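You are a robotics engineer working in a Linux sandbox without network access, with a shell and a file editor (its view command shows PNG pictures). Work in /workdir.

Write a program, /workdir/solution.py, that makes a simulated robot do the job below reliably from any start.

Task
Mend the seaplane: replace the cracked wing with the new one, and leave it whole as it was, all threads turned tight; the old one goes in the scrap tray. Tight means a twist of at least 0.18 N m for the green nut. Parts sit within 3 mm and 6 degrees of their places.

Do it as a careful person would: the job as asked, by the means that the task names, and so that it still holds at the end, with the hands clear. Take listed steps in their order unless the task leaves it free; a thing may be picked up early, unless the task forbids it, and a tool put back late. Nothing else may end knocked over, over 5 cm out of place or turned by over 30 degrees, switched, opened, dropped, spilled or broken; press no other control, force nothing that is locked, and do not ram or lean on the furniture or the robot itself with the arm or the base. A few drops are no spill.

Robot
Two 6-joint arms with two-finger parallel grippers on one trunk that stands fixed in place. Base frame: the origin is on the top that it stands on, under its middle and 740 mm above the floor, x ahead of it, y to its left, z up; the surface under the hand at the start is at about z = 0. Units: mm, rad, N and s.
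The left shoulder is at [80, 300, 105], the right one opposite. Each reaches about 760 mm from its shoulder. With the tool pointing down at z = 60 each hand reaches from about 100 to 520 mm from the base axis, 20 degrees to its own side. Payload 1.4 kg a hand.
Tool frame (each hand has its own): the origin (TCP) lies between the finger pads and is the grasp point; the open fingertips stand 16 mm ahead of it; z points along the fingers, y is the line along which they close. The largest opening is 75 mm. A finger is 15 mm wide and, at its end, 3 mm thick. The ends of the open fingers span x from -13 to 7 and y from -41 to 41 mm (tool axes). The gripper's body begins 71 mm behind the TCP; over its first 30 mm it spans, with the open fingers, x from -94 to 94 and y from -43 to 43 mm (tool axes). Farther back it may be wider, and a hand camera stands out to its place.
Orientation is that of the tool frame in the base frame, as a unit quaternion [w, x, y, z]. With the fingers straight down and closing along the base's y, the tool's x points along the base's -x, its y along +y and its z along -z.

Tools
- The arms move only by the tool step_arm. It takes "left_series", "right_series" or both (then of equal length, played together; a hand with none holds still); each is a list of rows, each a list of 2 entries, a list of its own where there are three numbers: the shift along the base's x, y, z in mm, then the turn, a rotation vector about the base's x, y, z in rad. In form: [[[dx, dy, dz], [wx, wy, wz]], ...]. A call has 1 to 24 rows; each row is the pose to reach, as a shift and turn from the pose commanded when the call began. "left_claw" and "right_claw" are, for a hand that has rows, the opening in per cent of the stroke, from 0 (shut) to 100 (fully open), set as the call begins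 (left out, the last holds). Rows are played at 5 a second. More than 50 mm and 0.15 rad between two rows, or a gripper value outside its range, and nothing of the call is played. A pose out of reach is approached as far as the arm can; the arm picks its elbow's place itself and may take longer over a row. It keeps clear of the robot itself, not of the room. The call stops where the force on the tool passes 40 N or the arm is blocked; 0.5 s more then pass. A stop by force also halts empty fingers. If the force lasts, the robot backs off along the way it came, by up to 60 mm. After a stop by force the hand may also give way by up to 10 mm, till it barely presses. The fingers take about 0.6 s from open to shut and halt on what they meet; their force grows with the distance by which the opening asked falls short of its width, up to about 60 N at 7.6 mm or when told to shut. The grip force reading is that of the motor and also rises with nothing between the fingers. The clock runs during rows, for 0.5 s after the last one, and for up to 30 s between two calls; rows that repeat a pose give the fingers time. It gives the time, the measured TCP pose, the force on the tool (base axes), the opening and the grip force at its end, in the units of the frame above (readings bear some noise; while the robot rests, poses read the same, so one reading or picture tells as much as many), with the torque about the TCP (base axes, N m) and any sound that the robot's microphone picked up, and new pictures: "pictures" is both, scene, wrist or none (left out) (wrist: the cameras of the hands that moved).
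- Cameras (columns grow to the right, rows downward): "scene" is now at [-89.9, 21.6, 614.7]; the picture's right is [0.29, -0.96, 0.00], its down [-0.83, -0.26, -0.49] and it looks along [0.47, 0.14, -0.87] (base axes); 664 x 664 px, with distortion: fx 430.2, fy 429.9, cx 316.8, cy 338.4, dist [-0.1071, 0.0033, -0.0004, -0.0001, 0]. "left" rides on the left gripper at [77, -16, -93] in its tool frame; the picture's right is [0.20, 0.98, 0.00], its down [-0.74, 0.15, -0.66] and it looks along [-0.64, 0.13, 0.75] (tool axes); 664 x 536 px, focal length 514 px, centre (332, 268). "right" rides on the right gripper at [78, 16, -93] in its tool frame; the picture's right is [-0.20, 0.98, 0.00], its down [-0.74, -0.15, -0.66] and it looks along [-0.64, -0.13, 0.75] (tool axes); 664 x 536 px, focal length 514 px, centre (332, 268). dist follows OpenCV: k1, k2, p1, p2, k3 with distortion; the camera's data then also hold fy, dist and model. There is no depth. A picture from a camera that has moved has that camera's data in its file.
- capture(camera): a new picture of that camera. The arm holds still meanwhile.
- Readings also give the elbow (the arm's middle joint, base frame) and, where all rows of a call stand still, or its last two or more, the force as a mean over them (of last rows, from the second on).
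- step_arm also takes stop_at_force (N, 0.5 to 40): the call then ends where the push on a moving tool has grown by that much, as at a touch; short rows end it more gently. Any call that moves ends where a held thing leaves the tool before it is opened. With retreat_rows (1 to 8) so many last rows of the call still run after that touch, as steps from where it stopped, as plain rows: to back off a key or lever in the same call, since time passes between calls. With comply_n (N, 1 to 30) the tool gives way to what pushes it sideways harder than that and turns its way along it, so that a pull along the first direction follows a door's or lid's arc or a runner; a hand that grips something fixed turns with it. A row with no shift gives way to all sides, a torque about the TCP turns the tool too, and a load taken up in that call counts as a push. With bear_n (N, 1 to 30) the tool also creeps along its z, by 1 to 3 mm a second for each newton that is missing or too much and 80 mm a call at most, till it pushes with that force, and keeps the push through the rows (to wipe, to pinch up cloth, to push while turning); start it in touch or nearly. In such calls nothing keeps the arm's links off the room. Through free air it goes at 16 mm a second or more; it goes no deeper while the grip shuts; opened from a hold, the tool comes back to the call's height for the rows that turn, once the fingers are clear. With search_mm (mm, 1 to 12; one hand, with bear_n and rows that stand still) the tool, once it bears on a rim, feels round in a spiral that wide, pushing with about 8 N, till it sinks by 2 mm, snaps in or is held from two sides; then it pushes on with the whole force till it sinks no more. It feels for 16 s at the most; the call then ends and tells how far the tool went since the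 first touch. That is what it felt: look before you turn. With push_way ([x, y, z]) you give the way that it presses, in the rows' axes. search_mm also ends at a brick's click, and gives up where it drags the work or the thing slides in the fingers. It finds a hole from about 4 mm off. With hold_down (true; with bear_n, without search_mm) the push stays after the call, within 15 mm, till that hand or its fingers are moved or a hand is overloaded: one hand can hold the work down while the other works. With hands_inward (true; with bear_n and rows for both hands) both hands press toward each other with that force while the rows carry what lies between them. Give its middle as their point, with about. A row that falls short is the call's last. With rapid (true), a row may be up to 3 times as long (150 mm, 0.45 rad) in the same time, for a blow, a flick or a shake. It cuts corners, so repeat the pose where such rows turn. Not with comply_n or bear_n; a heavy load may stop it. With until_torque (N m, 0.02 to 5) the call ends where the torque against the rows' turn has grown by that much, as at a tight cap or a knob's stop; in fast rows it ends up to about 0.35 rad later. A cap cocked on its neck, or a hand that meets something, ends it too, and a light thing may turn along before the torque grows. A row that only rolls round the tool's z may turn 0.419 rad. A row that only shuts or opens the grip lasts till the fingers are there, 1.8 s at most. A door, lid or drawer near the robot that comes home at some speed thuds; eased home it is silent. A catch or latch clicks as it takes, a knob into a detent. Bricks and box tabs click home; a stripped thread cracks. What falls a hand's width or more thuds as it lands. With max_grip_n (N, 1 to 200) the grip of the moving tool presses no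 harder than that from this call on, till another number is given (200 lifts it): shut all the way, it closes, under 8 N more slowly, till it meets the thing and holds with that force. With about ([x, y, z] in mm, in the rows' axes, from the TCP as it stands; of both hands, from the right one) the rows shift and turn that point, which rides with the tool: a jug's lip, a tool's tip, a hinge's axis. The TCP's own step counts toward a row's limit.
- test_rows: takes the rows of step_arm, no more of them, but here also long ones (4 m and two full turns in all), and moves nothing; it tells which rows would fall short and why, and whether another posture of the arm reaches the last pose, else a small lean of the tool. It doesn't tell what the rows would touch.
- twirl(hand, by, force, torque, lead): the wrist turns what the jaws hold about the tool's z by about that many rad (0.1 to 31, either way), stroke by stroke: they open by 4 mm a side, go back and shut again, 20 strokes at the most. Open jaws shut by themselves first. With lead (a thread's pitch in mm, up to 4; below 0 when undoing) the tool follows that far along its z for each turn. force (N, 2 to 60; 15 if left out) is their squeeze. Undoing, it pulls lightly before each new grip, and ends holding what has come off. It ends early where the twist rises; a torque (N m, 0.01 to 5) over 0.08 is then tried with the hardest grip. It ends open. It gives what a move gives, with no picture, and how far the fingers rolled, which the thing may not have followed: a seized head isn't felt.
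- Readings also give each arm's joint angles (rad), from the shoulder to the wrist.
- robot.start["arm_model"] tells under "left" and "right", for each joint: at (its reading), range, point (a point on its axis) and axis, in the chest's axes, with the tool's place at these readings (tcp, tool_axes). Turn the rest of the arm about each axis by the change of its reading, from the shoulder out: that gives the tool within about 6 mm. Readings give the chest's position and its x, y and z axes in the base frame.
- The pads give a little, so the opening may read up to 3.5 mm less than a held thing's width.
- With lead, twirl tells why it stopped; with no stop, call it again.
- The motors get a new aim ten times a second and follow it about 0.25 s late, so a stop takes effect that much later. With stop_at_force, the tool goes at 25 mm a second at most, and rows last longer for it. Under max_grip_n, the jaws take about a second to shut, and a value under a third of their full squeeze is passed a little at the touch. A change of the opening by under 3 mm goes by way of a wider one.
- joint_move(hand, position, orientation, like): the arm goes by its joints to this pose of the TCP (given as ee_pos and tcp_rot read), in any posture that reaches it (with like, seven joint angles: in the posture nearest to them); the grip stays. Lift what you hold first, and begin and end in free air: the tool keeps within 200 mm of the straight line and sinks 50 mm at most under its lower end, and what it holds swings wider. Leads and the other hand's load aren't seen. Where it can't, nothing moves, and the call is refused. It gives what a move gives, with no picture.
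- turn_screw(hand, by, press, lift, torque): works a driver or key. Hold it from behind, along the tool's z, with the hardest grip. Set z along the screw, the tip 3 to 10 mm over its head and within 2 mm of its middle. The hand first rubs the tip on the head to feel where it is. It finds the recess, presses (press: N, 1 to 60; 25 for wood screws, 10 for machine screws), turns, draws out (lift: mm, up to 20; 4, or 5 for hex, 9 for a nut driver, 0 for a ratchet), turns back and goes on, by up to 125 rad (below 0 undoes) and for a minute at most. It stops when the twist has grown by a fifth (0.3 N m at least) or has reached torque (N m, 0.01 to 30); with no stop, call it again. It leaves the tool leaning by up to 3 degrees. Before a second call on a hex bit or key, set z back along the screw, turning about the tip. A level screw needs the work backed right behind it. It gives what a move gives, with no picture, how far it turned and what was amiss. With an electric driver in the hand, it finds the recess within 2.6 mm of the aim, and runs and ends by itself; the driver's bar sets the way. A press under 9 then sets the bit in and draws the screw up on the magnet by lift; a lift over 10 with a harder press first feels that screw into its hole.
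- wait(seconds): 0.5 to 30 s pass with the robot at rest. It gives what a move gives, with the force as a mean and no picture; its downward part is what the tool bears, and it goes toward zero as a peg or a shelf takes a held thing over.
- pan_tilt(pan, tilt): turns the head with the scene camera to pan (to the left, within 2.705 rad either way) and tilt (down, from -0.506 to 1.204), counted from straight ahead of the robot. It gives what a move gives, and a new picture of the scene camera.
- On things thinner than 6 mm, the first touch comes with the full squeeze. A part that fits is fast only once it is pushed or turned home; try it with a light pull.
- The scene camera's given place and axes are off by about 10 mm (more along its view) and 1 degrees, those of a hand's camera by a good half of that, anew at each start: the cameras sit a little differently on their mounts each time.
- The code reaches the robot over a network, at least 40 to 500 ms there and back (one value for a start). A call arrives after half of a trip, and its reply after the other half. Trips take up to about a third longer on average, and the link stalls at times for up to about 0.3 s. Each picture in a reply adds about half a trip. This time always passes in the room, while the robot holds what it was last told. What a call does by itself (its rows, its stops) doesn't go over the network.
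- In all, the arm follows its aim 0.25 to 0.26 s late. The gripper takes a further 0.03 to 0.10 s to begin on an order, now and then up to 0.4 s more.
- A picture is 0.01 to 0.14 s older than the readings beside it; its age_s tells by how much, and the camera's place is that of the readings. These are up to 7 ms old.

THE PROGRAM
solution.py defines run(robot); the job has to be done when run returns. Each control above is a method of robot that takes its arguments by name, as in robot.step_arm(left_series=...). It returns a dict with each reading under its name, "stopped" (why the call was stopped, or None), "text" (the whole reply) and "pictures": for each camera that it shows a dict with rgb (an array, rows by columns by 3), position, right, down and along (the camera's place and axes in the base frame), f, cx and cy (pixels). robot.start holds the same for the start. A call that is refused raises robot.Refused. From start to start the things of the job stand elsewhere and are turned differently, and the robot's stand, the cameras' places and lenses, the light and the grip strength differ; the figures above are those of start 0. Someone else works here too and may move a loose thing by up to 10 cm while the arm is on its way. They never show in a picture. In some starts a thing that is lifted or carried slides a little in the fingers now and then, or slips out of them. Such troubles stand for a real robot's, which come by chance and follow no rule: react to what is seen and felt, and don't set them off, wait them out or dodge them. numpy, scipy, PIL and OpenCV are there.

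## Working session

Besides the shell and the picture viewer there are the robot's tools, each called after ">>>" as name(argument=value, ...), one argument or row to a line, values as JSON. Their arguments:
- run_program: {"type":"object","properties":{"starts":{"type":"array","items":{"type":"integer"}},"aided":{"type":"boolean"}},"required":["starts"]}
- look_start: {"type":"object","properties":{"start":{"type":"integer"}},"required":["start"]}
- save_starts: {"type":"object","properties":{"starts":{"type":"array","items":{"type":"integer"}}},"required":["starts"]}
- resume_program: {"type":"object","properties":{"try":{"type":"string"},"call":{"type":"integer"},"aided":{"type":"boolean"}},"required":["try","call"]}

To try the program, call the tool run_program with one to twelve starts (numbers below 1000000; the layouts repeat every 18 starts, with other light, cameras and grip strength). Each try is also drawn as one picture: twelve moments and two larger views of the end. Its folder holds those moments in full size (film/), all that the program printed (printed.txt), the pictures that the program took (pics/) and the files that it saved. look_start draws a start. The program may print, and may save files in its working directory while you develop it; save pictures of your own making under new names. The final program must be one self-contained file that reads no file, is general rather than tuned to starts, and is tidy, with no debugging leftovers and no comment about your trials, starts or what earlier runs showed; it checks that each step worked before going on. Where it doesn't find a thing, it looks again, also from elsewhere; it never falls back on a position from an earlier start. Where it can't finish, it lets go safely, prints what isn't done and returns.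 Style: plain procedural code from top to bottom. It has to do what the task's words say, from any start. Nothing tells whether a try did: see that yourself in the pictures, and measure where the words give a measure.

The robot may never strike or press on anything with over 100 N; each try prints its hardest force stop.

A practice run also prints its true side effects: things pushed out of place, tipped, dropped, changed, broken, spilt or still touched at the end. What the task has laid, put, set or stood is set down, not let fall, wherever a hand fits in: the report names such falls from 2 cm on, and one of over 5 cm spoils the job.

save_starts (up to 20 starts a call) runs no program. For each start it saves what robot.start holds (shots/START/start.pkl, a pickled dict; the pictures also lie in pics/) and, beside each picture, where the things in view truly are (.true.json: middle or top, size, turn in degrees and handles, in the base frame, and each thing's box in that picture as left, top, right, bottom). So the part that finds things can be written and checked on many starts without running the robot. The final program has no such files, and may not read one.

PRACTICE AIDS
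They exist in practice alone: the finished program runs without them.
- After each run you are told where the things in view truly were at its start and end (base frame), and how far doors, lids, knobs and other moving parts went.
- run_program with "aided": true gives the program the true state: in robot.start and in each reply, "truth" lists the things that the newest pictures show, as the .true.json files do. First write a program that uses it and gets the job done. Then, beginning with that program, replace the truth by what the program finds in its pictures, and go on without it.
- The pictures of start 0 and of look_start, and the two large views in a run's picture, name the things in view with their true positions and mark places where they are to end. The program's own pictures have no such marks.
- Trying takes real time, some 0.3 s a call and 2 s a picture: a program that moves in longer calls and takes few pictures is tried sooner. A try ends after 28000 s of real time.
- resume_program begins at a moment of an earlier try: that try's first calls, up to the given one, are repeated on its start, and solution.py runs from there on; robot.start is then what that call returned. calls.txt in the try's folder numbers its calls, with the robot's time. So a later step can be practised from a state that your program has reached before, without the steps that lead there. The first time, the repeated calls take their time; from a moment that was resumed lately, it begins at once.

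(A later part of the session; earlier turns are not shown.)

```bash
cd /workdir && cat src/30_vision.py src/40_arm.py
```

```text
# ---------------------------------------------------------------- pictures

def make_view(picture):
    """A picture with its lens and, for each paint, how much each pixel looks like it."""
    rgb = np.asarray(picture['rgb'], np.float32) / 255
    hue, sat, val = cv2.split(cv2.cvtColor(cv2.GaussianBlur(rgb, (0, 0), 0.6), cv2.COLOR_RGB2HSV))
    hue = (hue + 60) % 360 - 60
    lit = ramp(val, 0.07, 0.14)
    greenish = ramp(hue - 11 * ramp(val, 0.4, 0.75), 51, 56)
    paint = {RED: ramp(hue, -25, -14) * ramp(hue, 22, 17) * ramp(sat + 0.12 * ramp(hue, 10, 4), 0.45, 0.58) * lit,
             YELLOW: ramp(hue + 8 * ramp(sat, 0.6, 0.72), 36, 41) * (1 - greenish) * ramp(sat, 0.38, 0.48)
             * ramp(val, 0.2, 0.3),
             GREEN: greenish * ramp(hue, 160, 140) * ramp(val + 0.09 * ramp(sat, 0.4, 0.55) * ramp(hue, 70, 85), 0.07, 0.14)
             * ramp(sat + 0.19 * ramp(hue, 80, 100) * ramp(val, 0.6, 0.45), 0.28, 0.36),
             BLUE: ramp(hue, 208, 215) * ramp(hue, 262, 245) * ramp(sat, 0.29, 0.38) * lit,
             WOOD: ramp(hue, 16, 21) * ramp(hue, 44, 40) * ramp(sat, 0.28, 0.35) * ramp(sat, 0.8, 0.7)
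             * ramp(val, 0.18, 0.26),
             WHITE: ramp(sat, 0.45, 0.3) * ramp(val, 0.2, 0.35),
             DARK: ramp(val, 0.42, 0.30) * ramp(sat * val, 0.16, 0.10)}
    u, _, vt = np.linalg.svd(np.array([picture['right'], picture['down'], picture['along']], float).T)
    return dict(rgb=rgb, paint=paint, pose=frame(u @ vt, picture['position']), fingers=[],
                focal=np.array([picture['f'], picture.get('fy', picture['f'])]),
                centre=np.array([picture['cx'], picture['cy']]) - 0.5,
                lens=np.array(picture.get('dist', np.zeros(5)), float))


def project(view, points):
    """Pixels of points that are given in the camera's frame."""
    xy = points[..., :2] / np.maximum(points[..., 2:], 5)
    k1, k2, p1, p2, k3 = view['lens']
    if k1:
        x, y = xy[..., 0], xy[..., 1]
        r = np.minimum(x * x + y * y, 2.5)
        g = 1 + r * (k1 + r * (k2 + r * k3))
        xy = np.stack([x * g + 2 * p1 * x * y + p2 * (r + 2 * x * x),
                       y * g + p1 * (r + 2 * y * y) + 2 * p2 * x * y], -1)
    return xy * view['focal'] + view['centre']


def paint_table(view):
    """Add to a picture of the whole table the paints OTHER (all but bare table) and GREY (the tray's)."""
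    rgb = cv2.GaussianBlur(view['rgb'], (0, 0), 1.2)
    total = rgb.sum(2) + 0.05
    tint = np.dstack([(rgb[..., 2] - rgb[..., 0]) / total, (3 * rgb[..., 1] - rgb.sum(2)) / total, total])
    x, y = np.meshgrid(np.arange(120, 460, 10), np.arange(-400, 400, 10))
    pixels = project(view, apply(inv(view['pose']), np.c_[x.ravel(), y.ravel(), 0 * x.ravel()])).astype(int)
    pixels = pixels[((pixels >= 0) & (pixels < rgb.shape[1::-1])).all(1)]
    samples = tint[pixels[:, 1], pixels[:, 0]]
    blue, green, light = np.median(samples[samples[:, 0] > np.percentile(samples[:, 0], 30)], axis=0)
    view['paint'][OTHER] = 1 - (ramp(tint[..., 0] - blue, -0.055, -0.04) * ramp(tint[..., 0] - blue, 0.10, 0.07)
                                * ramp(np.abs(tint[..., 1] - green), 0.06, 0.04) * ramp(total / light, 0.35, 0.5))
    view['paint'][GREY] = (np.maximum(view['paint'][OTHER], ramp(total / light, 0.7, 0.6))
                           * ramp(total / light, 0.9, 0.7) * ramp(np.ptp(rgb, axis=2), 0.16, 0.10))


def cast(things, rays):
    """Depth and paint of the first solid on each ray; things are (model, pose in the camera's frame)."""
    depth, paint = np.full(len(rays), np.inf), np.full(len(rays), -1)
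    for shape, T in things:
        ways, eye = rays @ T[:3, :3], inv(T)[:3, 3]
        for piece in shape['solids']:
            slope = ways @ piece['planes'][:, :3].T
            slope[np.abs(slope) < 1e-9] = 1e-9
            t = -(piece['planes'][:, :3] @ eye + piece['planes'][:, 3]) / slope
            enter, leave = np.where(slope < 0, t, 0).max(1), np.where(slope > 0, t, np.inf).min(1)
            hit = (enter < leave) & (enter < depth)
            depth[hit], paint[hit] = enter[hit], piece['paint']
    return depth, paint


def outline(view, shape, T, things):
    """The edge points of a shape at T that should show: in its frame, as pixels, their normals, paints."""
    sight = unit(shape['points'] - inv(T)[:3, 3])
    a, b = (shape['first'] * sight).sum(1), (shape['second'] * sight).sum(1)
    k = np.nonzero(np.where(shape['flat'], a < -0.2, a * b < 0))[0]
    out = unit(np.cross(sight[k], shape['tangent'][k]))
    out *= np.sign((out * shape['outward'][k]).sum(1))[:, None]
    points = shape['points'][k] + out * shape['bevel'][k, None]
    seen, out = apply(T, points), out @ T[:3, :3].T
    pixels = project(view, seen)
    ok = ((seen[:, 2] > 20) & (pixels > 4).all(1) & (pixels < np.array(view['rgb'].shape[1::-1]) - 5).all(1)
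          & (np.abs(seen[:, :2]).max(1) < 1.1 * seen[:, 2]))
    k, points, seen, out, pixels = k[ok], points[ok], seen[ok], out[ok], pixels[ok]
    run = unit(project(view, seen + 0.5 * shape['tangent'][k] @ T[:3, :3].T) - pixels)
    normals = np.c_[run[:, 1], -run[:, 0]]
    normals *= np.sign((normals * (project(view, seen + 0.5 * out) - pixels)).sum(1))[:, None]
    aside = out * (2.2 * seen[:, 2:] / view['focal'][0])
    depth, paint = cast(things, unit(np.vstack([seen - aside, seen + aside])))
    depth, paint = depth.reshape(2, -1) - np.linalg.norm(seen, axis=1), paint.reshape(2, -1)
    own, slack = shape['paint'][k], 3 + 4 * np.linalg.norm(aside, axis=1)
    ok = np.where(shape['flat'][k], (np.abs(depth) < slack).all(0),
                  (paint[0] == own) & (paint[1] != own) & (depth[0] > -12 - slack) & (depth[1] > -slack))
    ok &= (own != WHITE) | np.isin(paint[1], (RED, YELLOW, BLUE))
    return points[ok], pixels[ok], normals[ok], own[ok]


def profiles(image, pixels, normals, steps):
    q = (pixels[:, None] + normals[:, None] * steps[..., None]).astype(np.float32)
    return cv2.remap(image, q[..., 0], q[..., 1], cv2.INTER_LINEAR, borderMode=cv2.BORDER_REPLICATE)


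def find_edges(view, pixels, normals, paints, reach):
    """Where along each normal the paint ends, to a fraction of a pixel, and whether it clearly does."""
    steps = np.arange(-reach - 3.0, reach + 4)[None]
    inside = np.zeros((len(pixels), steps.size))
    for paint in np.unique(paints):
        k = paints == paint
        if paint in view['paint']:
            inside[k] = profiles(view['paint'][paint], pixels[k], normals[k], steps)
        else:
            bright = profiles(view['rgb'], pixels[k], normals[k], steps).max(2)
            bright = ramp(bright / np.maximum(np.percentile(bright, 80, axis=1)[:, None], 0.05), 0.6, 0.9)
            inside[k] = bright if paint == FACE else 1 - bright
    n = 2 * reach + 1
    score = sum(inside[:, i:n + i] - inside[:, i + 4:n + i + 4] for i in range(3)) / 3
    best = (score - 0.25 * np.abs(steps[:, 3:-3]) / reach).argmax(1)
    offset = best - float(reach)
    for _ in range(2):
        colour = profiles(view['rgb'], pixels, normals, offset[:, None] + np.arange(-3, 3.1, 0.5))
        beyond = colour[:, -3:].mean(1)
        step = colour[:, :3].mean(1) - beyond
        share = ((colour[:, 2:-2] - beyond[:, None]) * step[:, None]).sum(2)
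        offset += 0.5 * np.clip(share / np.maximum((step * step).sum(1), 1e-4)[:, None], 0, 1).sum(1) - 2.25
    ok = ((score[np.arange(len(best)), best] > 0.5) & (np.abs(offset - best + reach) < 2.2)
          & (np.linalg.norm(step, axis=1) > np.clip(0.18 * np.linalg.norm(beyond, axis=1), 0.04, 0.08)))
    return pixels + normals * offset[:, None], ok


def fit(view, group, guess, spread, others=(), reach=12, play=None):
    """Fit a group of (model, place in the group) to the picture's edges.

    `spread` is how far (mm and rad, in the group's axes) it may lie from the guess, `play` the same
    for each member about its place. `others` are (model, pose) that may hide it. Gives the pose, the
    members' places, the number of edge points that agree, and their share of those that should show.
    """
    camera = inv(view['pose'])
    poses = priors = np.array([camera @ guess] + [X for _, X in group])
    fixed = [(shape, camera @ X) for shape, X in others] + view['fingers']
    stiff = np.diag(np.maximum(np.vstack([spread, play or np.zeros((len(group), 6))]).ravel(), 1e-5) ** -2)
    reaches = [int(reach)]
    while reaches[-1] > 3:
        reaches.append(max(3, int(reaches[-1] * 0.65)))
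    for width in [reaches[0]] + reaches + [3]:
        members = [(shape, poses[0] @ X) for (shape, _), X in zip(group, poses[1:])]
        found = [outline(view, shape, T, members + fixed) for shape, T in members]
        own, pixels, normals, paints = (np.concatenate(column) for column in zip(*found))
        member, expected = np.repeat(np.arange(1, len(poses)), [len(f[0]) for f in found]), len(own)
        if expected < 8:
            return SimpleNamespace(pose=guess, places=priors[1:], count=0, share=0.0)
        pixels, ok = find_edges(view, pixels, normals, paints, width)
        own, member, pixels, normals = own[ok], member[ok], pixels[ok], normals[ok]
        scale = max(0.7, width / 4)
        for _ in range(4):
            points = np.einsum('nij,nj->ni', poses[member, :3, :3], own) + poses[member, :3, 3]
            seen = apply(poses[0], points)
            here = project(view, seen)
            miss = ((here - pixels) * normals).sum(1)
            slope = np.stack([((project(view, seen + 0.01 * axis) - here) * normals).sum(1) * 100
                              for axis in poses[0, :3, :3].T], 1)
            own_slope = np.einsum('nij,ni->nj', poses[member, :3, :3], slope)
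            J = np.zeros((len(own), len(poses), 6))
            J[:, 0] = np.c_[slope, np.cross(points, slope)]
            J[np.arange(len(own)), member] = np.c_[own_slope, np.cross(own, own_slope)]
            J = J.reshape(len(own), len(stiff))
            weight = 1 / (1 + (miss / scale) ** 2) / (2.2 * scale) ** 2
            strayed = np.ravel([untwist(X) for X in inv(priors) @ poses])
            steps = -np.linalg.solve(J.T @ (J * weight[:, None]) + stiff, J.T @ (weight * miss) + stiff @ strayed)
            poses = poses @ np.array([twist(step) for step in steps.reshape(-1, 6)])
    count = int((np.abs(miss) < 1.3).sum())
    return SimpleNamespace(pose=view['pose'] @ poses[0], places=poses[1:], count=count, share=count / expected)


CELL = 2.5
AREA = (-20.0, 760.0, -620.0, 620.0)


def from_above(view, image, z, outside=0.0):
    """An image laid onto the level z, in cells of the table's area (rows along y, columns along x)."""
    x, y = np.meshgrid(np.arange(AREA[0], AREA[1], CELL), np.arange(AREA[2], AREA[3], CELL))
    seen = apply(inv(view['pose']), np.stack([x, y, np.full(x.shape, z)], -1))
    pixels = project(view, seen).astype(np.float32)
    pixels[(seen[..., 2] < 20) | (np.abs(seen[..., :2]).max(-1) > 1.2 * seen[..., 2])] = -10
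    return cv2.remap(image.astype(np.float32), pixels[..., 0], pixels[..., 1], cv2.INTER_LINEAR,
                     borderValue=outside)


def stencil(outline, yaw, eye):
    """An outline as a filter: +1 in all on its inside, less on a band round it.

    Points that have a height are first cast onto the level from the eye.
    """
    polygon = outline[:, :2] @ rz(yaw)[:2, :2].T
    if outline.shape[1] == 3:
        polygon = eye[:2] + (polygon - eye[:2]) * np.clip(eye[2] / np.maximum(eye[2] - outline[:, 2:], 1), 0.5, 2)
        polygon = polygon[ConvexHull(polygon).vertices]
    size = int(np.abs(polygon).max() / CELL) + 6
    inside = np.zeros((2 * size + 1, 2 * size + 1), np.uint8)
    cv2.fillPoly(inside, [np.round((polygon / CELL + size) * 16).astype(np.int32)], 1, shift=4)
    band = cv2.dilate(inside, np.ones((9, 9), np.uint8)) - cv2.dilate(inside, np.ones((5, 5), np.uint8))
    return (inside / inside.sum() - 0.7 * band / band.sum()).astype(np.float32)


def search(view, tops, z, yaws, near=None, within=150.0, count=4):
    """The level poses at the height z where the painted tops show best, as (score, pose)."""
    layers = [from_above(view, view['paint'][paint], z + height) for paint, height, _ in tops]
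    eye = None if near is None else view['pose'][:3, 3] - [near[0], near[1], z]
    scores = np.array([sum(cv2.filter2D(layer, -1, stencil(top[2], yaw, eye), borderType=cv2.BORDER_CONSTANT)
                           for layer, top in zip(layers, tops)) for yaw in yaws]) / len(tops)
    best, which = scores.max(0), scores.argmax(0)
    x, y = np.meshgrid(np.arange(AREA[0], AREA[1], CELL), np.arange(AREA[2], AREA[3], CELL))
    if near is not None:
        best[np.hypot(x - near[0], y - near[1]) > within] = -1
    found = []
    for _ in range(count):
        k = np.unravel_index(best.argmax(), best.shape)
        if best[k] > 0.2:
            found.append((float(best[k]), at(x[k], y[k], z, yaws[which[k]])))
        best[np.hypot(x - x[k], y - y[k]) < 25] = -1
    return found


# ---------------------------------------------------------------- the arms' geometry

LOWEST = np.radians([-140, -88, -88, -176, -88, -118])
HIGHEST = np.radians([140, 118, 85, -2, 88, 118])
DOWN = np.diag([-1.0, 1.0, -1.0])
WRIST_TO_TCP = np.array([44, 0, 166.3])
UPPER_ARM, FOREARM = 264.03, np.array([245.0, 0, 60])
PLAY = 0.11 * DEG  # the first joint's backlash
FRICTION = np.radians([0.26, 0.22, 0.28, 0.3, 0.2, 0.18])  # by how much each joint trails its command
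STIFFNESS = np.array([80, 80, 80, 10, 10, 10])  # of the joints, N m per rad
OPEN = 75.0
PARKED = np.radians([35, -10, 10, -25, 0, 0])


def foot(hand):
    return np.array([60, 300 * SIDE[hand], 0.0])


def tool_pose(hand, a):
    """The tool's pose at these joint angles."""
    pitch = np.cumsum(a[1:4])
    wrist = [20, 0, 105] + ry(pitch[0]) @ [0, 0, UPPER_ARM] + ry(pitch[1]) @ FOREARM + ry(pitch[2]) @ [0, 0, -74]
    R = rz(a[0]) @ ry(pitch[2]) @ rx(a[4]) @ rz(a[5]) @ DOWN
    return frame(R, foot(hand) + rz(a[0]) @ wrist + R @ WRIST_TO_TCP)


def joints(hand, T):
    """The joint angles for a pose of the tool; beyond its reach the arm is stretched."""
    wrist = T[:3, 3] - T[:3, :3] @ WRIST_TO_TCP - foot(hand)
    swing = np.arctan2(wrist[1], wrist[0])
    M = rz(-swing) @ T[:3, :3] @ DOWN
    pitch = np.arctan2(M[0, 2], M[2, 2])
    x, z = np.hypot(*wrist[:2]) - 20 + 74 * np.sin(pitch), wrist[2] - 105 + 74 * np.cos(pitch)
    upper, fore, far = UPPER_ARM, np.linalg.norm(FOREARM), np.hypot(x, z)
    shoulder = np.arctan2(x, z) - np.arccos(np.clip((upper ** 2 + far ** 2 - fore ** 2) / (2 * upper * far), -1, 1))
    elbow = (np.arccos(np.clip((far ** 2 - upper ** 2 - fore ** 2) / (2 * upper * fore), -1, 1))
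             - np.arctan2(FOREARM[0], FOREARM[2]))
    return np.array([swing, shoulder, elbow, pitch - shoulder - elbow,
                     np.arcsin(np.clip(-M[1, 2], -1, 1)), np.arctan2(M[1, 0], M[1, 1])])


def bend(a, offsets):
    """What the true joint angles have more than the motors read: offsets and the wrist's sag."""
    return offsets - 0.6 * DEG * np.array([0, 0, 0, np.sin(a[1:4].sum()), np.sin(a[4]), 0])


def motor_angles(hand, T):
    arm = job.arm[hand]
    a = joints(hand, inv(arm.stand) @ T)
    return a - bend(a, arm.offsets)


def true_pose(hand, a):
    arm = job.arm[hand]
    return arm.stand @ tool_pose(hand, a + bend(a, arm.offsets))


def leeway(hand, a):
    """How far these angles stay from the joints' stops, a stretched elbow and the other arm's place (rad)."""
    return min((a - LOWEST).min(), (HIGHEST - a).min(), a[2] + 60 * DEG, SIDE[hand] * a[0] + 115 * DEG)


def spare(hand, T):
    return leeway(hand, motor_angles(hand, T))


def where(hand):
    return true_pose(hand, job.arm[hand].angles)


def aimed(hand):
    return true_pose(hand, job.arm[hand].aim)


def give(hand, a, force, moment=(0, 0, 0)):
    """By how much the soft joints yield to a load on the tool."""
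    T = tool_pose(hand, a)
    nudged = [tool_pose(hand, a + 0.001 * axis) for axis in np.eye(6)]
    return np.array([(X - T)[:3, 3] @ force + 1000 * turn_of(X[:3, :3] @ T[:3, :3].T) @ moment
                     for X in nudged]) / STIFFNESS


def pressing(hand, T, force):
    """The motor angles to aim at so that the arm, held at T, pushes straight down with this force."""
    a = motor_angles(hand, T)
    return a - give(hand, a, (0, 0, force))


def hand_points(width):
    """Points on the fingers and the gripper's body (tool frame), and the room that each needs."""
    points = []
    for z, back, thick in ((16, -5, 3), (6, -15, 5), (-8, -28, 8), (-22, -40, 14), (-38, -55, 20), (-55, -70, 25)):
        for side in (-1, 1):
            points += [[x, side * (width / 2 + 4), z] for x in np.linspace(back, 6, 2 + int(-back / 14))]
            points += [[6, side * (width / 2 + thick), z], [6, side * width / 2, z]]
    points += [[x, y, z] for x in np.linspace(-94, 94, 13) for y in np.linspace(-45, 45, 7) for z in (-71, -110)]
    points += [[x, y, -160] for x in (-100, -44, 20, 94) for y in (-55, 0, 55)]
    points = np.array(points)
    return points, 10 * ramp(points[:, 2], 0, -50)


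def shape_points(shape):
    return np.array([[x, y, z] for x0, x1, y0, y1, z0, z1 in shape['boxes']
                     for x in np.linspace(x0, x1, 2 + int((x1 - x0) / 12)) for y in (y0, 0, y1) for z in (z0, z1)])


def distance(points, but=()):
    """Each point's distance from the nearest known thing."""
    nearest = np.full(len(points), 1000.0)
    for name, pose in job.pose.items():
        if name not in but:
            local, boxes = apply(inv(pose), points)[:, None], SHAPES[name]['boxes']
            beyond = np.maximum(boxes[:, 0::2] - local, local - boxes[:, 1::2])
            nearest = np.minimum(nearest, (np.linalg.norm(np.maximum(beyond, 0), axis=2)
                                           + np.minimum(beyond.max(2), 0)).min(1))
    return nearest


def clearance(T, points, need=0.0, but=()):
    """The least room that points of the tool frame have to spare at the pose T."""
    points = apply(T, points)
    return (np.minimum(distance(points, but), points[:, 2]) - need).min()


# ---------------------------------------------------------------- moving

def take_in(reply):
    """Note a reply's readings."""
    job.now = reply
    for hand in HANDS:
        arm, side = job.arm[hand], SIDE[hand]
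        q, (w, x, y, z) = reply[hand + '_joint angles'], reply[hand + '_tcp_rot']
        by_joints = tool_pose(hand, np.array([-side * q[0], q[1], q[3] - np.pi / 2, q[4] - np.pi / 2,
                                              side * (q[5] - np.pi / 2), side * q[6]]))
        read = blend(frame(Rotation.from_quat([x, y, z, w]).as_matrix()), by_joints, 0.5)
        read[:3, 3] = reply[hand + '_ee_pos']
        angles = joints(hand, read)
        angles[0] = np.clip(arm.angles[0], angles[0] - PLAY, angles[0] + PLAY)
        arm.angles, arm.width = angles, reply[hand + '_grip_width']
    return reply


def find_aim(hand):
    """Reckon from the load that the arm feels where it would come to rest if it were free."""
    arm = job.arm[hand]
    arm.aim = arm.angles - give(hand, arm.angles, job.now[hand + '_force'], job.now[hand + '_moment'])
    arm.ahead = np.zeros(6)


def order(tool, **how):
    try:
        return take_in(getattr(job.robot, tool)(**how))
    except job.robot.Refused as refusal:
        for hand in HANDS:
            find_aim(hand)
        raise Stuck(f'the robot refused a call: {refusal}')


def next_rows(hand, path, longest):
    """Take the rows for one call off the front of a path of motor angles.

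    Each joint is sent a little ahead of its aim, against its friction.
    """
    arm, rows = job.arm[hand], []
    start = last = tool_pose(hand, arm.aim + arm.ahead)
    while path and len(rows) < 24 and gap(start, last)[1] < 2.6:
        step = path[0] - arm.aim
        ahead = arm.ahead + ramp(np.abs(step), 0, 0.08 * DEG) * (FRICTION * np.sign(step) - arm.ahead)
        T = tool_pose(hand, path[0] + ahead)
        far, angle = gap(last, T)
        if far > 45 or angle > longest:
            path.insert(0, arm.aim + step / 2)
            continue
        rows.append([(T[:3, 3] - start[:3, 3]).tolist(), turn_of(T[:3, :3] @ start[:3, :3].T).tolist()])
        arm.aim, arm.ahead, last = path.pop(0), ahead, T
    return rows


def play_rows(hand, path, width=None, touching=False, look=False, **how):
    """Move through a list of motor angles, one a row; tells whether it stopped or fell short.

    In free air the next move sets out from where the arm came to rest. While it is `touching`,
    the aim stays as it is, so that the arm presses no harder from call to call.
    """
    arm, path, stopped, slipped = job.arm[hand], list(path), False, False
    if width is not None:
        how[hand + '_claw'] = float(np.clip(100 * width / OPEN, 0, 100))
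    while path and not stopped and not slipped:
        how[hand + '_series'] = next_rows(hand, path, 0.44 if how.get('rapid') else 0.147)
        reply = order('step_arm', pictures='wrist' if look and not path else 'none', **how)
        far, angle = gap(where(hand), aimed(hand))
        stopped = bool(reply['stopped']) or far > (45 if touching else 30) or angle > 20 * DEG
        slipped = arm.load and arm.width < arm.span - 6
    if stopped or (not touching and far > 5 and np.linalg.norm(job.now[hand + '_force']) > 6):
        find_aim(hand)
    elif not touching:
        behind = np.clip(arm.aim - arm.angles, -0.3 * DEG, 0.3 * DEG)
        arm.aim, arm.ahead = arm.angles, np.clip(arm.ahead + 0.6 * behind, -DEG, DEG)
    if slipped:
        job.pose[arm.load] = where(hand) @ arm.grip
        raise Lost(arm.load)
    return stopped


def glide(hand, goal, step=20.0, look=False, **how):
    """Take the tool straight to a pose."""
    here = aimed(hand)
    far, angle = gap(here, goal)
    count = int(max(far / step, angle / 0.1)) + 1
    path = [motor_angles(hand, blend(here, goal, (k + 1) / count)) for k in range(count)]
    return play_rows(hand, path + path[-1:] * look, look=look, **how)


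def settle(hand, goal, within=0.7, tries=6):
    """Correct until the tool has come to a pose, against the joints' friction."""
    for _ in range(tries):
        far, angle = gap(where(hand), goal)
        if far < within and angle < within * 0.7 * DEG:
            return True
        if glide(hand, goal, 8.0):
            break
    return False


def set_jaws(hand, width, **how):
    return play_rows(hand, [job.arm[hand].aim] * 3, width, **how)


def swing_path(hand, corners):
    """Motor angles in short steps through the given ones."""
    path = []
    for a, b in zip(corners, corners[1:]):
        poses = [tool_pose(hand, a + (b - a) * t) for t in np.linspace(0, 1, 9)]
        far, angle = 8 * np.max([gap(A, B) for A, B in zip(poses, poses[1:])], axis=0)
        count = int(max(far / 25, angle / 0.1)) + 1
        path += [a + (b - a) * (k + 1) / count for k in range(count)]
    return path


def raised(hand, T, rise):
    """A pose above T. Where the wrist could not follow otherwise, it leans outward about the held part's foot."""
    arm, T = job.arm[hand], up(T, rise)
    pivot = apply(T, apply(arm.grip, [0, 0, -height_of(arm.load)]) if arm.load else [0, 0, 16])
    axis = at(*pivot, motor_angles(hand, T)[0])
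    for _ in range(30):
        over = motor_angles(hand, T)[3] - HIGHEST[3] + 3 * DEG
        if over < 0.3 * DEG:
            break
        T = axis @ frame(ry(-min(over, 2 * DEG))) @ inv(axis) @ T
    return T


def back_off(hand, rise):
    glide(hand, raised(hand, where(hand), rise), 12.0)


def routes(hand, goal):
    """Ways to a pose as lists of motor angles, the short ones first: up and away from the robot, across, in again."""
    def corners(T):
        swing, found = motor_angles(hand, T)[0], [(0, [])]
        for rise, (out, forward) in product((0, 35, 75, 125, 185), ((0, 0), (70, 0), (0, 70))):
            a = motor_angles(hand, raised(hand, at(forward + out * np.cos(swing), out * np.sin(swing)) @ T, rise))
            if rise + out + forward and leeway(hand, a) > -2 * DEG:
                found.append((rise + out + forward, [a]))
        return found

    for (_, first), (_, last) in sorted(product(corners(aimed(hand)), corners(goal)), key=lambda w: w[0][0] + w[1][0]):
        yield swing_path(hand, [job.arm[hand].aim] + first + last + [motor_angles(hand, goal)])


def free_way(hand, goal, width):
    """The shortest way to a pose on which the hand, and what it holds, keeps clear of the things on the table."""
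    arm, here = job.arm[hand], where(hand)
    points, need = hand_points(max(arm.width, width or 0))
    if arm.load:
        carried = apply(arm.grip, shape_points(SHAPES[arm.load]))
        points, need = np.vstack([points, carried]), np.r_[need, np.zeros(len(carried))]
    room = [clearance(T, points, need, [arm.load]) for T in (here, goal)]
    best, most = None, -15.0
    for path in routes(hand, goal):
        worst = 0.0
        for a in path[:-1]:
            T = true_pose(hand, a)
            wanted = min(25, room[0] - 1 + 0.2 * gap(T, here)[0], room[1] - 1 + 0.2 * gap(T, goal)[0])
            worst = min(worst, clearance(T, points, need, [arm.load]) - wanted)
            if worst <= most:
                break
        if worst > most:
            best, most = path, worst
        if most == 0:
            break
    if best is None:
        raise Stuck(f'the {hand} hand has no free way')
    return best


def travel(hand, goal, width=None, look=False):
    """Take the tool to a pose in free air, with the other arm folded away."""
    for other in HANDS:
        if other != hand:
            park(other)
    job.arm[hand].parked = False
    for _ in range(3):
        path = free_way(hand, goal, width)
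        if not play_rows(hand, path + path[-1:] * look, width, look=look):
            return
        back_off(hand, 50)
    raise Stuck(f'the {hand} arm is blocked')


def park(hand):
    """Fold the arm away to its own side."""
    if not job.arm[hand].parked:
        for arm in job.arm.values():
            arm.parked = True
        travel(hand, true_pose(hand, PARKED * [SIDE[hand], 1, 1, 1, 1, 1]))
        job.arm[hand].parked = True


def park_both():
    for hand in HANDS:
        park(hand)
```

```bash
cd /workdir && cat src/50_see.py
```

```text
# ---------------------------------------------------------------- looking

HEAD_POSES = [(0.0, 1.05), (0.6, 1.05), (-0.6, 1.05), (0.0, 1.2)]
# Looks at the plane that show an arm's errors: distance, roll, sway to the side, lean (mm and degrees).
LOOKS = [(130, 0, 0, 20), (110, -50, 12, 16), (100, -100, 0, 8), (80, -20, -15, 8),
         (130, 45, 15, 32), (90, 100, 0, 8), (110, 70, -15, 16)]


def usual_mount(hand):
    s = SIDE[hand]
    u, _, vt = np.linalg.svd(np.array([[0.2027 * s, 0.9792, 0], [-0.7388, 0.1527 * s, -0.6565],
                                       [-0.6428, 0.1332 * s, 0.7544]]).T)
    return frame(u @ vt, (77.6, -16 * s, -93.7))


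def jaws(hand):
    return [(FINGERS[side], at(y=side * job.arm[hand].width / 2)) for side in (-1, 1)]


def mounted(hand, view):
    """A hand's picture, placed where its camera truly is."""
    mount = job.arm[hand].mount
    return dict(view, pose=where(hand) @ mount, fingers=[(shape, inv(mount) @ X) for shape, X in jaws(hand)])


def hand_view(hand):
    """The hand camera's picture of the last call, or else a new one."""
    if hand not in (job.now.get('pictures') or {}):
        play_rows(hand, [job.arm[hand].aim], look=True)
    return mounted(hand, make_view(job.now['pictures'].pop(hand)))


def scene_view(pan=HEAD_POSES[0][0], tilt=HEAD_POSES[0][1]):
    view = make_view(order('pan_tilt', pan=pan, tilt=tilt)['pictures']['scene'])
    view['pose'] = view['pose'] @ job.scene_mount
    paint_table(view)
    return view


def seat(name):
    """A part's proper place in the plane's frame, turned as it is noted; a nut also at its noted height."""
    noted = inv(job.pose['body']) @ job.pose[name]
    if name in NUTS:
        return at(*PLACES[name][:2, 3], noted[2, 3], yaw_of(noted))
    return nearest_turn(name, PLACES[name], noted)


def play_of(name):
    """How far a part may be off its seat (mm and rad)."""
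    return [0] * 6 if name == 'body' else [0, 0, 0.3, 0, 0, 0.05] if name in NUTS else [0.7, 0.6, 0, 0, 0, 0.018]


def put_plane(pose):
    shift = level(pose, 0) @ inv(job.pose['body'])
    for name in job.on_plane:
        job.pose[name] = shift @ job.pose[name]


def others(but):
    """The known parts that may hide others, with their poses."""
    for hand, arm in job.arm.items():
        if arm.load:
            job.pose[arm.load] = where(hand) @ arm.grip
    return [(SHAPES[name], pose) for name, pose in job.pose.items() if name in PLACES and name not in but]


def reach_for(view, point, doubt):
    """How many pixels an edge near a point may be off if the point is `doubt` mm off."""
    return min(90, 4 + 2 * doubt * view['focal'][0] / np.linalg.norm(view['pose'][:3, 3] - point))


def group_tops(group):
    return [(paint, X[2, 3] + z, apply(X, np.c_[polygon, np.zeros(len(polygon))])[:, :2])
            for shape, X in group for paint, z, polygon in shape['tops']]


def sight_plane(view, doubt, tilt=0.003, but=(), rigid=False):
    """Fit the plane, known to about `doubt` mm, in a picture; None if it doesn't show well."""
    names, guess = [name for name in job.on_plane if name not in but], job.pose['body']
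    group = [(SHAPES[name], seat(name)) for name in names]
    play = None if rigid else [play_of(name) for name in names]
    spread, hiding = [doubt, doubt, 200 * tilt, tilt, tilt, doubt / 80], others(names)
    best = fit(view, group, guess, spread, hiding, reach_for(view, up(guess, 100)[:3, 3], doubt), play)
    agrees = best.share > 0.7 and best.count > 15
    if best.share < 0.6:
        for _, pose in search(view, group_tops(group), 0, yaw_of(guess) + np.arange(-88, 89, 4) * DEG,
                              guess[:2, 3], count=3):
            found = fit(view, group, pose, np.maximum(spread, [10, 10, 0, 0, 0, 0.1]), hiding, 15 + 300 * tilt, play)
            best = max(best, found, key=lambda f: f.count * f.share * (1.3 - 0.1 * gap(f.pose, guess)[1]))
    best.places = dict(zip(names, best.places))
    return best if agrees or (best.share > 0.45 and best.count > 30) else None


def follow_plane(view, doubt=4, tilt=0.003, but=()):
    """Note where the plane is now; gives its fit, or None."""
    found = sight_plane(view, doubt, tilt, but)
    if found:
        jump = level(found.pose, 0) @ inv(job.pose['body'])
        if gap(found.pose, job.pose['body'])[0] > 20:
            job.home = jump @ job.home
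        put_plane(found.pose)
        job.pose.update({name: job.pose['body'] @ X for name, X in found.places.items() if name not in NUTS})
    return found


def view_pose(hand, point, far, roll, sway=0.0, least_lean=12, room=25):
    """A pose from which the hand's camera sees a point, or None."""
    swing = np.arctan2(*(point - foot(hand))[1::-1])
    points, need = hand_points(OPEN)
    for lean in range(least_lean, 50, 4):
        R = rz(swing) @ ry(-lean * DEG) @ rx(sway * DEG) @ rz(roll * DEG) @ DOWN
        T = frame(R, point - R @ [-15, 0, far])
        while clearance(T, points, need) < room and T[2, 3] < 400:
            T = T @ at(z=-5)
        if spare(hand, T) > 6 * DEG and T[2, 3] < 400:
            return T
    return None


def arm_errors(hand, x):
    """From numbers of unit spread: the joints' offsets, how the arm stands, and where its camera sits."""
    stand = twist(np.r_[x[6:9] * [3, 3, 1.5], x[9] * 0.3 * DEG, (x[10] * 0.5 - 1) * DEG, 0])
    return (x[:6] * np.radians([1.5, 1.2, 1.2, 2.5, 2, 3]), frame(p=foot(hand)) @ stand @ frame(p=-foot(hand)),
            frame(turn(x[11:14] * 0.25 * DEG)) @ job.arm[hand].mount_by_fingers)


def solve_arms(sightings, x, start):
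    """Find the arms' errors and the plane's place that best explain how the hands saw the plane."""
    middle = at(z=100)

    def unpack(x):
        return ({'left': arm_errors('left', x[:14]), 'right': arm_errors('right', x[14:28])},
                start @ at(30 * x[28], 30 * x[29], 0, 0.1 * x[30]))

    def misses(x):
        errors, plane = unpack(x)
        rows = []
        for hand, a, seen in sightings:
            offsets, stand, mount = errors[hand]
            camera = stand @ tool_pose(hand, a + bend(a, offsets)) @ mount
            rows.append(untwist(inv(plane @ middle) @ camera @ seen @ middle) / ([0.35] * 3 + [0.12 * DEG] * 3))
        return np.r_[np.ravel(rows), x]

    for loss in ('soft_l1', 'cauchy'):
        x = least_squares(misses, x, loss=loss, f_scale=3.0, max_nfev=15, ftol=1e-3).x
    errors, plane = unpack(x)
    for hand, arm in job.arm.items():
        arm.offsets, arm.stand, arm.mount = errors[hand]
    put_plane(plane)
    return x


def calibrate():
    """Learn where the hands and cameras truly are from many looks at the plane; tells whether they sufficed."""
    sightings, x, start = [], np.zeros(31), job.pose['body']
    for hand in HANDS:
        arm, mounts, seen = job.arm[hand], [], 0
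        for far, roll, sway, lean in LOOKS:
            doubt = 25 if seen == 0 else 10 if seen < 3 else 4
            goal = view_pose(hand, up(job.pose['body'], 105)[:3, 3], far, roll * SIDE[hand], sway, lean, 20 + doubt)
            if not get_to(hand, goal):
                continue
            view = hand_view(hand)
            fingers = fit(dict(view, pose=usual_mount(hand), fingers=[]), jaws(hand), at(),
                          [4, 4, 4, 0.004, 0.004, 0.004], reach=30)
            if fingers.share > 0.4:
                mounts.append(untwist(fingers.pose))
                arm.mount = arm.mount_by_fingers = inv(twist(np.median(mounts, axis=0))) @ usual_mount(hand)
            view = mounted(hand, view)
            found = sight_plane(view, doubt, doubt / 250, rigid=True)
            if found and seen > 1 and gap(found.pose, job.pose['body'])[0] > 25:
                seen = 0
                break
            if found:
                seen += 1
                sightings.append((hand, arm.angles, inv(view['pose']) @ found.pose))
                x = solve_arms(sightings, x, start)
        park(hand)
        if seen < 4 or not mounts:
            return False
    return True


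def find_plane():
    """Find the whole plane with the head's camera."""
    group = [(SHAPES[name], PLACES[name]) for name in job.on_plane]
    tops = [(YELLOW, 127, rounded(240, 48, 20)), BODY['tops'][0]]
    for head in HEAD_POSES:
        view = scene_view(*head)
        for _, pose in search(view, tops, 0, np.arange(0, 360, 6) * DEG, count=2):
            found = fit(view, group, pose, [30, 30, 10, 0.015, 0.015, 0.2], reach=8)
            if found.share > 0.45:
                job.pose.update({name: level(found.pose, 0) @ PLACES[name] for name in job.on_plane})
                return view, found.pose
    raise Stuck('the seaplane was not found')


def note_bare_table(view):
    """Add to the map of bare table, and note how far each cell is from its border."""
    job.bare = job.bare | cv2.medianBlur((from_above(view, view['paint'][OTHER], 0, 1.0) < 0.6).astype(np.uint8), 5)
    job.room = cv2.distanceTransform(job.bare, cv2.DIST_L2, 3) * CELL


def find_furniture(view):
    """Note where the tray and the leaflet stand; tells whether the tray shows."""
    leaflet = search(view, LEAFLET['tops'], 0, np.arange(-15, 16, 3) * DEG, (470, 50), 200, 1)
    if leaflet and leaflet[0][0] > 0.35:
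        job.pose['leaflet'] = leaflet[0][1]
    if 'cracked wing' not in job.on_plane:
        view['paint'][GREY] = np.maximum(view['paint'][GREY], view['paint'][RED])
    tray = search(view, TRAY['tops'], 0, np.arange(-90, 90, 2) * DEG, (330, -150), 330, 1)
    if tray and tray[0][0] > 0.45:
        job.pose['tray'] = tray[0][1]
        return True
    return False


def find_tray():
    park_both()
    if not any(find_furniture(scene_view(*head)) for head in HEAD_POSES):
        raise Stuck('the scrap tray was not found')


def height_of(name):
    return SHAPES[name]['boxes'][0, 5]


def symmetry(name):
    return 60 * DEG if name in NUTS else np.pi


def nearest_turn(name, pose, like):
    """Of the poses of a part that look alike, the one turned most like `like`."""
    return min((pose @ at(yaw=yaw) for yaw in np.arange(0, 6.28, symmetry(name))), key=lambda T: gap(T, like)[1])


def resting_poses(name):
    """The ways in which a part may lie on a level, the upright one first."""
    if name in NUTS:
        return [at(z=8), frame(ry(90 * DEG), (0, 0, 13.5))]
    if name == 'cabin':
        return [at(z=18), frame(rx(90 * DEG), (0, 0, 21)), frame(ry(90 * DEG), (0, 0, 47))]
    slopes = np.radians([0, 10, -10, 22, -22, 36, -36])
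    return [frame(ry(a), (0, 0, 5 + 115 * abs(np.sin(a)))) for a in slopes] + [frame(rx(90 * DEG), (0, 0, 24))]


def unexplained(view, name):
    """A view with this part's paint alone, wiped out where other known things have it."""
    paint = SHAPES[name]['tops'][0][0]
    image = view['paint'][paint].copy()
    known = [apply(pose, piece['rows'][:, :3]) for shape, pose in others([name])
             for piece in shape['solids'] if piece['paint'] == paint]
    known += [apply(job.pose[thing], shape_points(SHAPES[thing]))
              for thing in ('leaflet', 'tray')[:1 + (name == 'new wing')] if thing in job.pose]
    for points in known:
        seen = apply(inv(view['pose']), points)
        if (seen[:, 2] > 20).sum() > 2:
            hull = cv2.convexHull(project(view, seen[seen[:, 2] > 20]).astype(np.int32))
            cv2.fillConvexPoly(image, hull, 0)
            cv2.polylines(image, [hull], True, 0, 5)
    return dict(view, paint={paint: image})


def may_lie(name, pose):
    """Whether a part at this pose is within reach, rests on something, and is not inside another thing."""
    points = apply(pose, SHAPES[name]['points'])
    return (min(np.linalg.norm(pose[:3, 3] - foot(hand)) for hand in HANDS) < 660
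            and distance(pose[None, :3, 3], [name])[0] > 1
            and -7 < points[:, 2].min() and (points[:, 2].min() < 22 or distance(points, [name]).min() < 10))


def candidates(view, name, point=None):
    """Poses where a part seems to lie, the likeliest first; round a given point also tipped ones."""
    view, shape, eye, found = unexplained(view, name), SHAPES[name], view['pose'][:3, 3], []
    stack = max([72] + [PLACES[part][2, 3] + height_of(part) for part in job.on_plane if part not in NUTS + ('body',)])
    yaws = np.arange(0, 180, 15 if name in NUTS else 6) * DEG
    for floor, lie in product((0, 14, stack, STUD_TOP), resting_poses(name)[:1 if point is None else None]):
        z, tops, near = floor + lie[2, 3], shape['tops'], None
        if point is not None:
            tops = [(tops[0][0], 0, shape['points'][::3] @ lie[:3, :3].T)]
            near = eye + (point - eye) * (z - eye[2]) / (point[2] - eye[2])
            if z > eye[2] - 60 or (floor > 14 and np.linalg.norm(near[:2] - job.pose['body'][:2, 3]) > 220):
                continue
        found += [(score, pose @ frame(lie[:3, :3])) for score, pose in search(view, tops, z, yaws, near, 160, 3)]
    return [pose for score, pose in sorted(found, key=lambda f: -f[0]) if score > 0.3 and may_lie(name, pose)]


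def fit_loose(view, name, guess, doubt, reach, firm=True):
    """Fit a part that lies about at the guess; if `firm`, its height and tilt are well known."""
    upward, (height, tilt) = np.abs(guess[2, :3]), (2.5, 0.02) if firm else (15, 0.25)
    spread = np.r_[doubt + (height - doubt) * upward, tilt + ((0.3 if name in NUTS else 0.12) - tilt) * upward]
    return fit(view, [(SHAPES[name], at())], guess, spread, others([name]), reach)


def sight_part(view, name, doubt=4):
    """Fit a loose part near its noted pose, or failing that anyhow around; note its pose if it shows well."""
    noted = job.pose[name]
    best = fit_loose(view, name, noted, doubt, reach_for(view, noted[:3, 3], doubt))
    if best.share < 0.65 or doubt > 20:
        worth = best.count * best.share * 1.1
        guesses = [noted] + candidates(view, name, noted[:3, 3])[:14]
        for guess, yaw, firm in product(guesses, (0, -20, 20) if name in NUTS else (0,), (True, False)):
            found = fit_loose(view, name, guess @ at(yaw=yaw * DEG), 10, 22, firm)
            if found.count * found.share * (1 + 0.1 * firm) > worth and may_lie(name, found.pose):
                best, worth = found, found.count * found.share * (1 + 0.1 * firm)
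    if best.share < 0.5 or best.count < 20:
        return False
    job.pose[name] = nearest_turn(name, best.pose, noted)
    return True


def sight_on_studs(view, name):
    """Note from a picture the plane's pose and a part's on the studs, if it shows there."""
    plane = follow_plane(view, 5, but=[name])
    if not plane:
        return False
    x, _, z = PLACES[name][:3, 3]
    noted = inv(job.pose['body']) @ job.pose[name] if name in job.on_plane else None
    if name in NUTS:
        heights, spread = (SEATED + 1, FREE - 6, FREE - 1), [0.4, 0.4, 1.5, 0.003, 0.003, 0.3]
        guesses = [level(noted, noted[2, 3]) @ at(yaw=yaw * DEG) for yaw in (0, -20, 20) if noted is not None]
        guesses += [at(x, 0, height, yaw * DEG) for height in heights for yaw in (0, -20, 20)]
    else:
        spread = [1, 1, 1.5, 0.02, 0.02, 0.02]
        guesses = [PLACES[name] if noted is None else noted]
    best = None
    for guess in guesses:
        guess = plane.pose @ at(x, 0, guess[2, 3], yaw_of(guess))
        found = fit(view, [(SHAPES[name], at())], guess, spread, others([name]), 10)
        best = found if best is None or found.share > best.share else best
        if best.share > 0.7:
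            break
    local = inv(plane.pose) @ best.pose
    if best.share < 0.5 or best.count < 15 or tilt_of(local) > 3 * DEG:
        return False
    if name not in NUTS and np.linalg.norm(local[:3, 3] - [x, 0, z]) > 2.8:
        return False
    if name in NUTS:
        z = local[2, 3]
        if noted is not None and abs(z - noted[2, 3]) < 1.0:
            z = 0.4 * z + 0.6 * noted[2, 3]
    job.pose[name] = job.pose['body'] @ (at(x, 0, z, yaw_of(local)) if name in NUTS else level(local, z))
    if name not in job.on_plane:
        job.on_plane.append(name)
    return True


def get_to(hand, goal):
    """Bring an open hand to a pose to look from, if there is one and it can get there."""
    try:
        if goal is not None:
            travel(hand, goal, OPEN, look=True)
    except Stuck:
        return False
    return goal is not None


def nearer_hand(point):
    return min(HANDS, key=lambda hand: np.linalg.norm(point - foot(hand)))


def look_round(point, far, sight):
    """Look at a point from a few sides with the nearer hand's camera, until `sight` succeeds on a picture."""
    hand = nearer_hand(point)
    return any(get_to(hand, view_pose(hand, point, far, roll, room=35)) and sight(hand_view(hand))
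               for roll in (0, 70, -70))


def find_on_studs(name):
    point = (job.pose['body'] @ PLACES[name])[:3, 3]
    return look_round(point, 175 - point[2], lambda view: sight_on_studs(view, name))


def refind_plane(doubtful):
    """Find the plane again with the head's camera; the doubtful part may be on it or not."""
    park_both()
    for head in HEAD_POSES:
        view = scene_view(*head)
        if follow_plane(view, 10) or follow_plane(view, 10, but=[doubtful]):
            return find_furniture(view)
    raise Stuck('the seaplane was not found again')


def search_views():
    """Pictures to search in: from the head, then from the hands of the places that the plane and the tray hide."""
    for head in HEAD_POSES + [(1.3, 1.2), (-1.3, 1.2)]:
        park_both()
        yield scene_view(*head)
    places = apply(job.pose['body'], [(0, 190, 0), (-120, 90, 0), (120, 90, 0), (-120, -30, 0), (120, -30, 0)])
    for roll, point in product((0, 80), [*places, job.pose['tray'][:3, 3]]):
        hand = nearer_hand(point)
        if get_to(hand, view_pose(hand, point, 190, roll * SIDE[hand], room=35)):
            yield hand_view(hand)


def locate(name, hints=()):
    """Search for a loose part, and take a close look at what seems to be it."""
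    tried = []
    for view in search_views():
        for pose in [hint for hint in hints if may_lie(name, hint)] + candidates(view, name)[:4]:
            if sum(gap(pose, other)[0] < 40 for other in tried) < 1 + bool(view['fingers']):
                tried.append(pose)
                job.pose[name] = pose
                far = 190 if 'wing' in name else 110
                if look_round(pose[:3, 3], max(far - pose[2, 3] / 2, 70), lambda view: sight_part(view, name, 25)):
                    return
                del job.pose[name]
    raise Stuck(f'the {name} was not found')


def survey():
    """Fold the arms away, find the things, and tune the cameras to the arms."""
    for hand in HANDS:
        glide(hand, frame(ry(-30 * DEG) @ DOWN, up(where(hand), 95)[:3, 3] - [30, 0, 0]))
        job.arm[hand].parked = False
        park(hand)
    view, seen = find_plane()
    for _ in range(4):
        find_furniture(view)
        calibrated, before, plane = calibrate(), seen, job.pose['body']
        view, seen = find_plane()
        if calibrated and gap(before, seen)[0] < 5:
            break
    else:
        raise Stuck('the hands could not get a good look at the seaplane')
    put_plane(plane)
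    job.home = job.pose['body']
    job.scene_mount = inv(view['pose']) @ job.home @ inv(seen) @ view['pose']
    find_tray()
    note_bare_table(scene_view())
    locate('new wing')
    job.pose['rest'] = level(job.pose['new wing'], 0)
```

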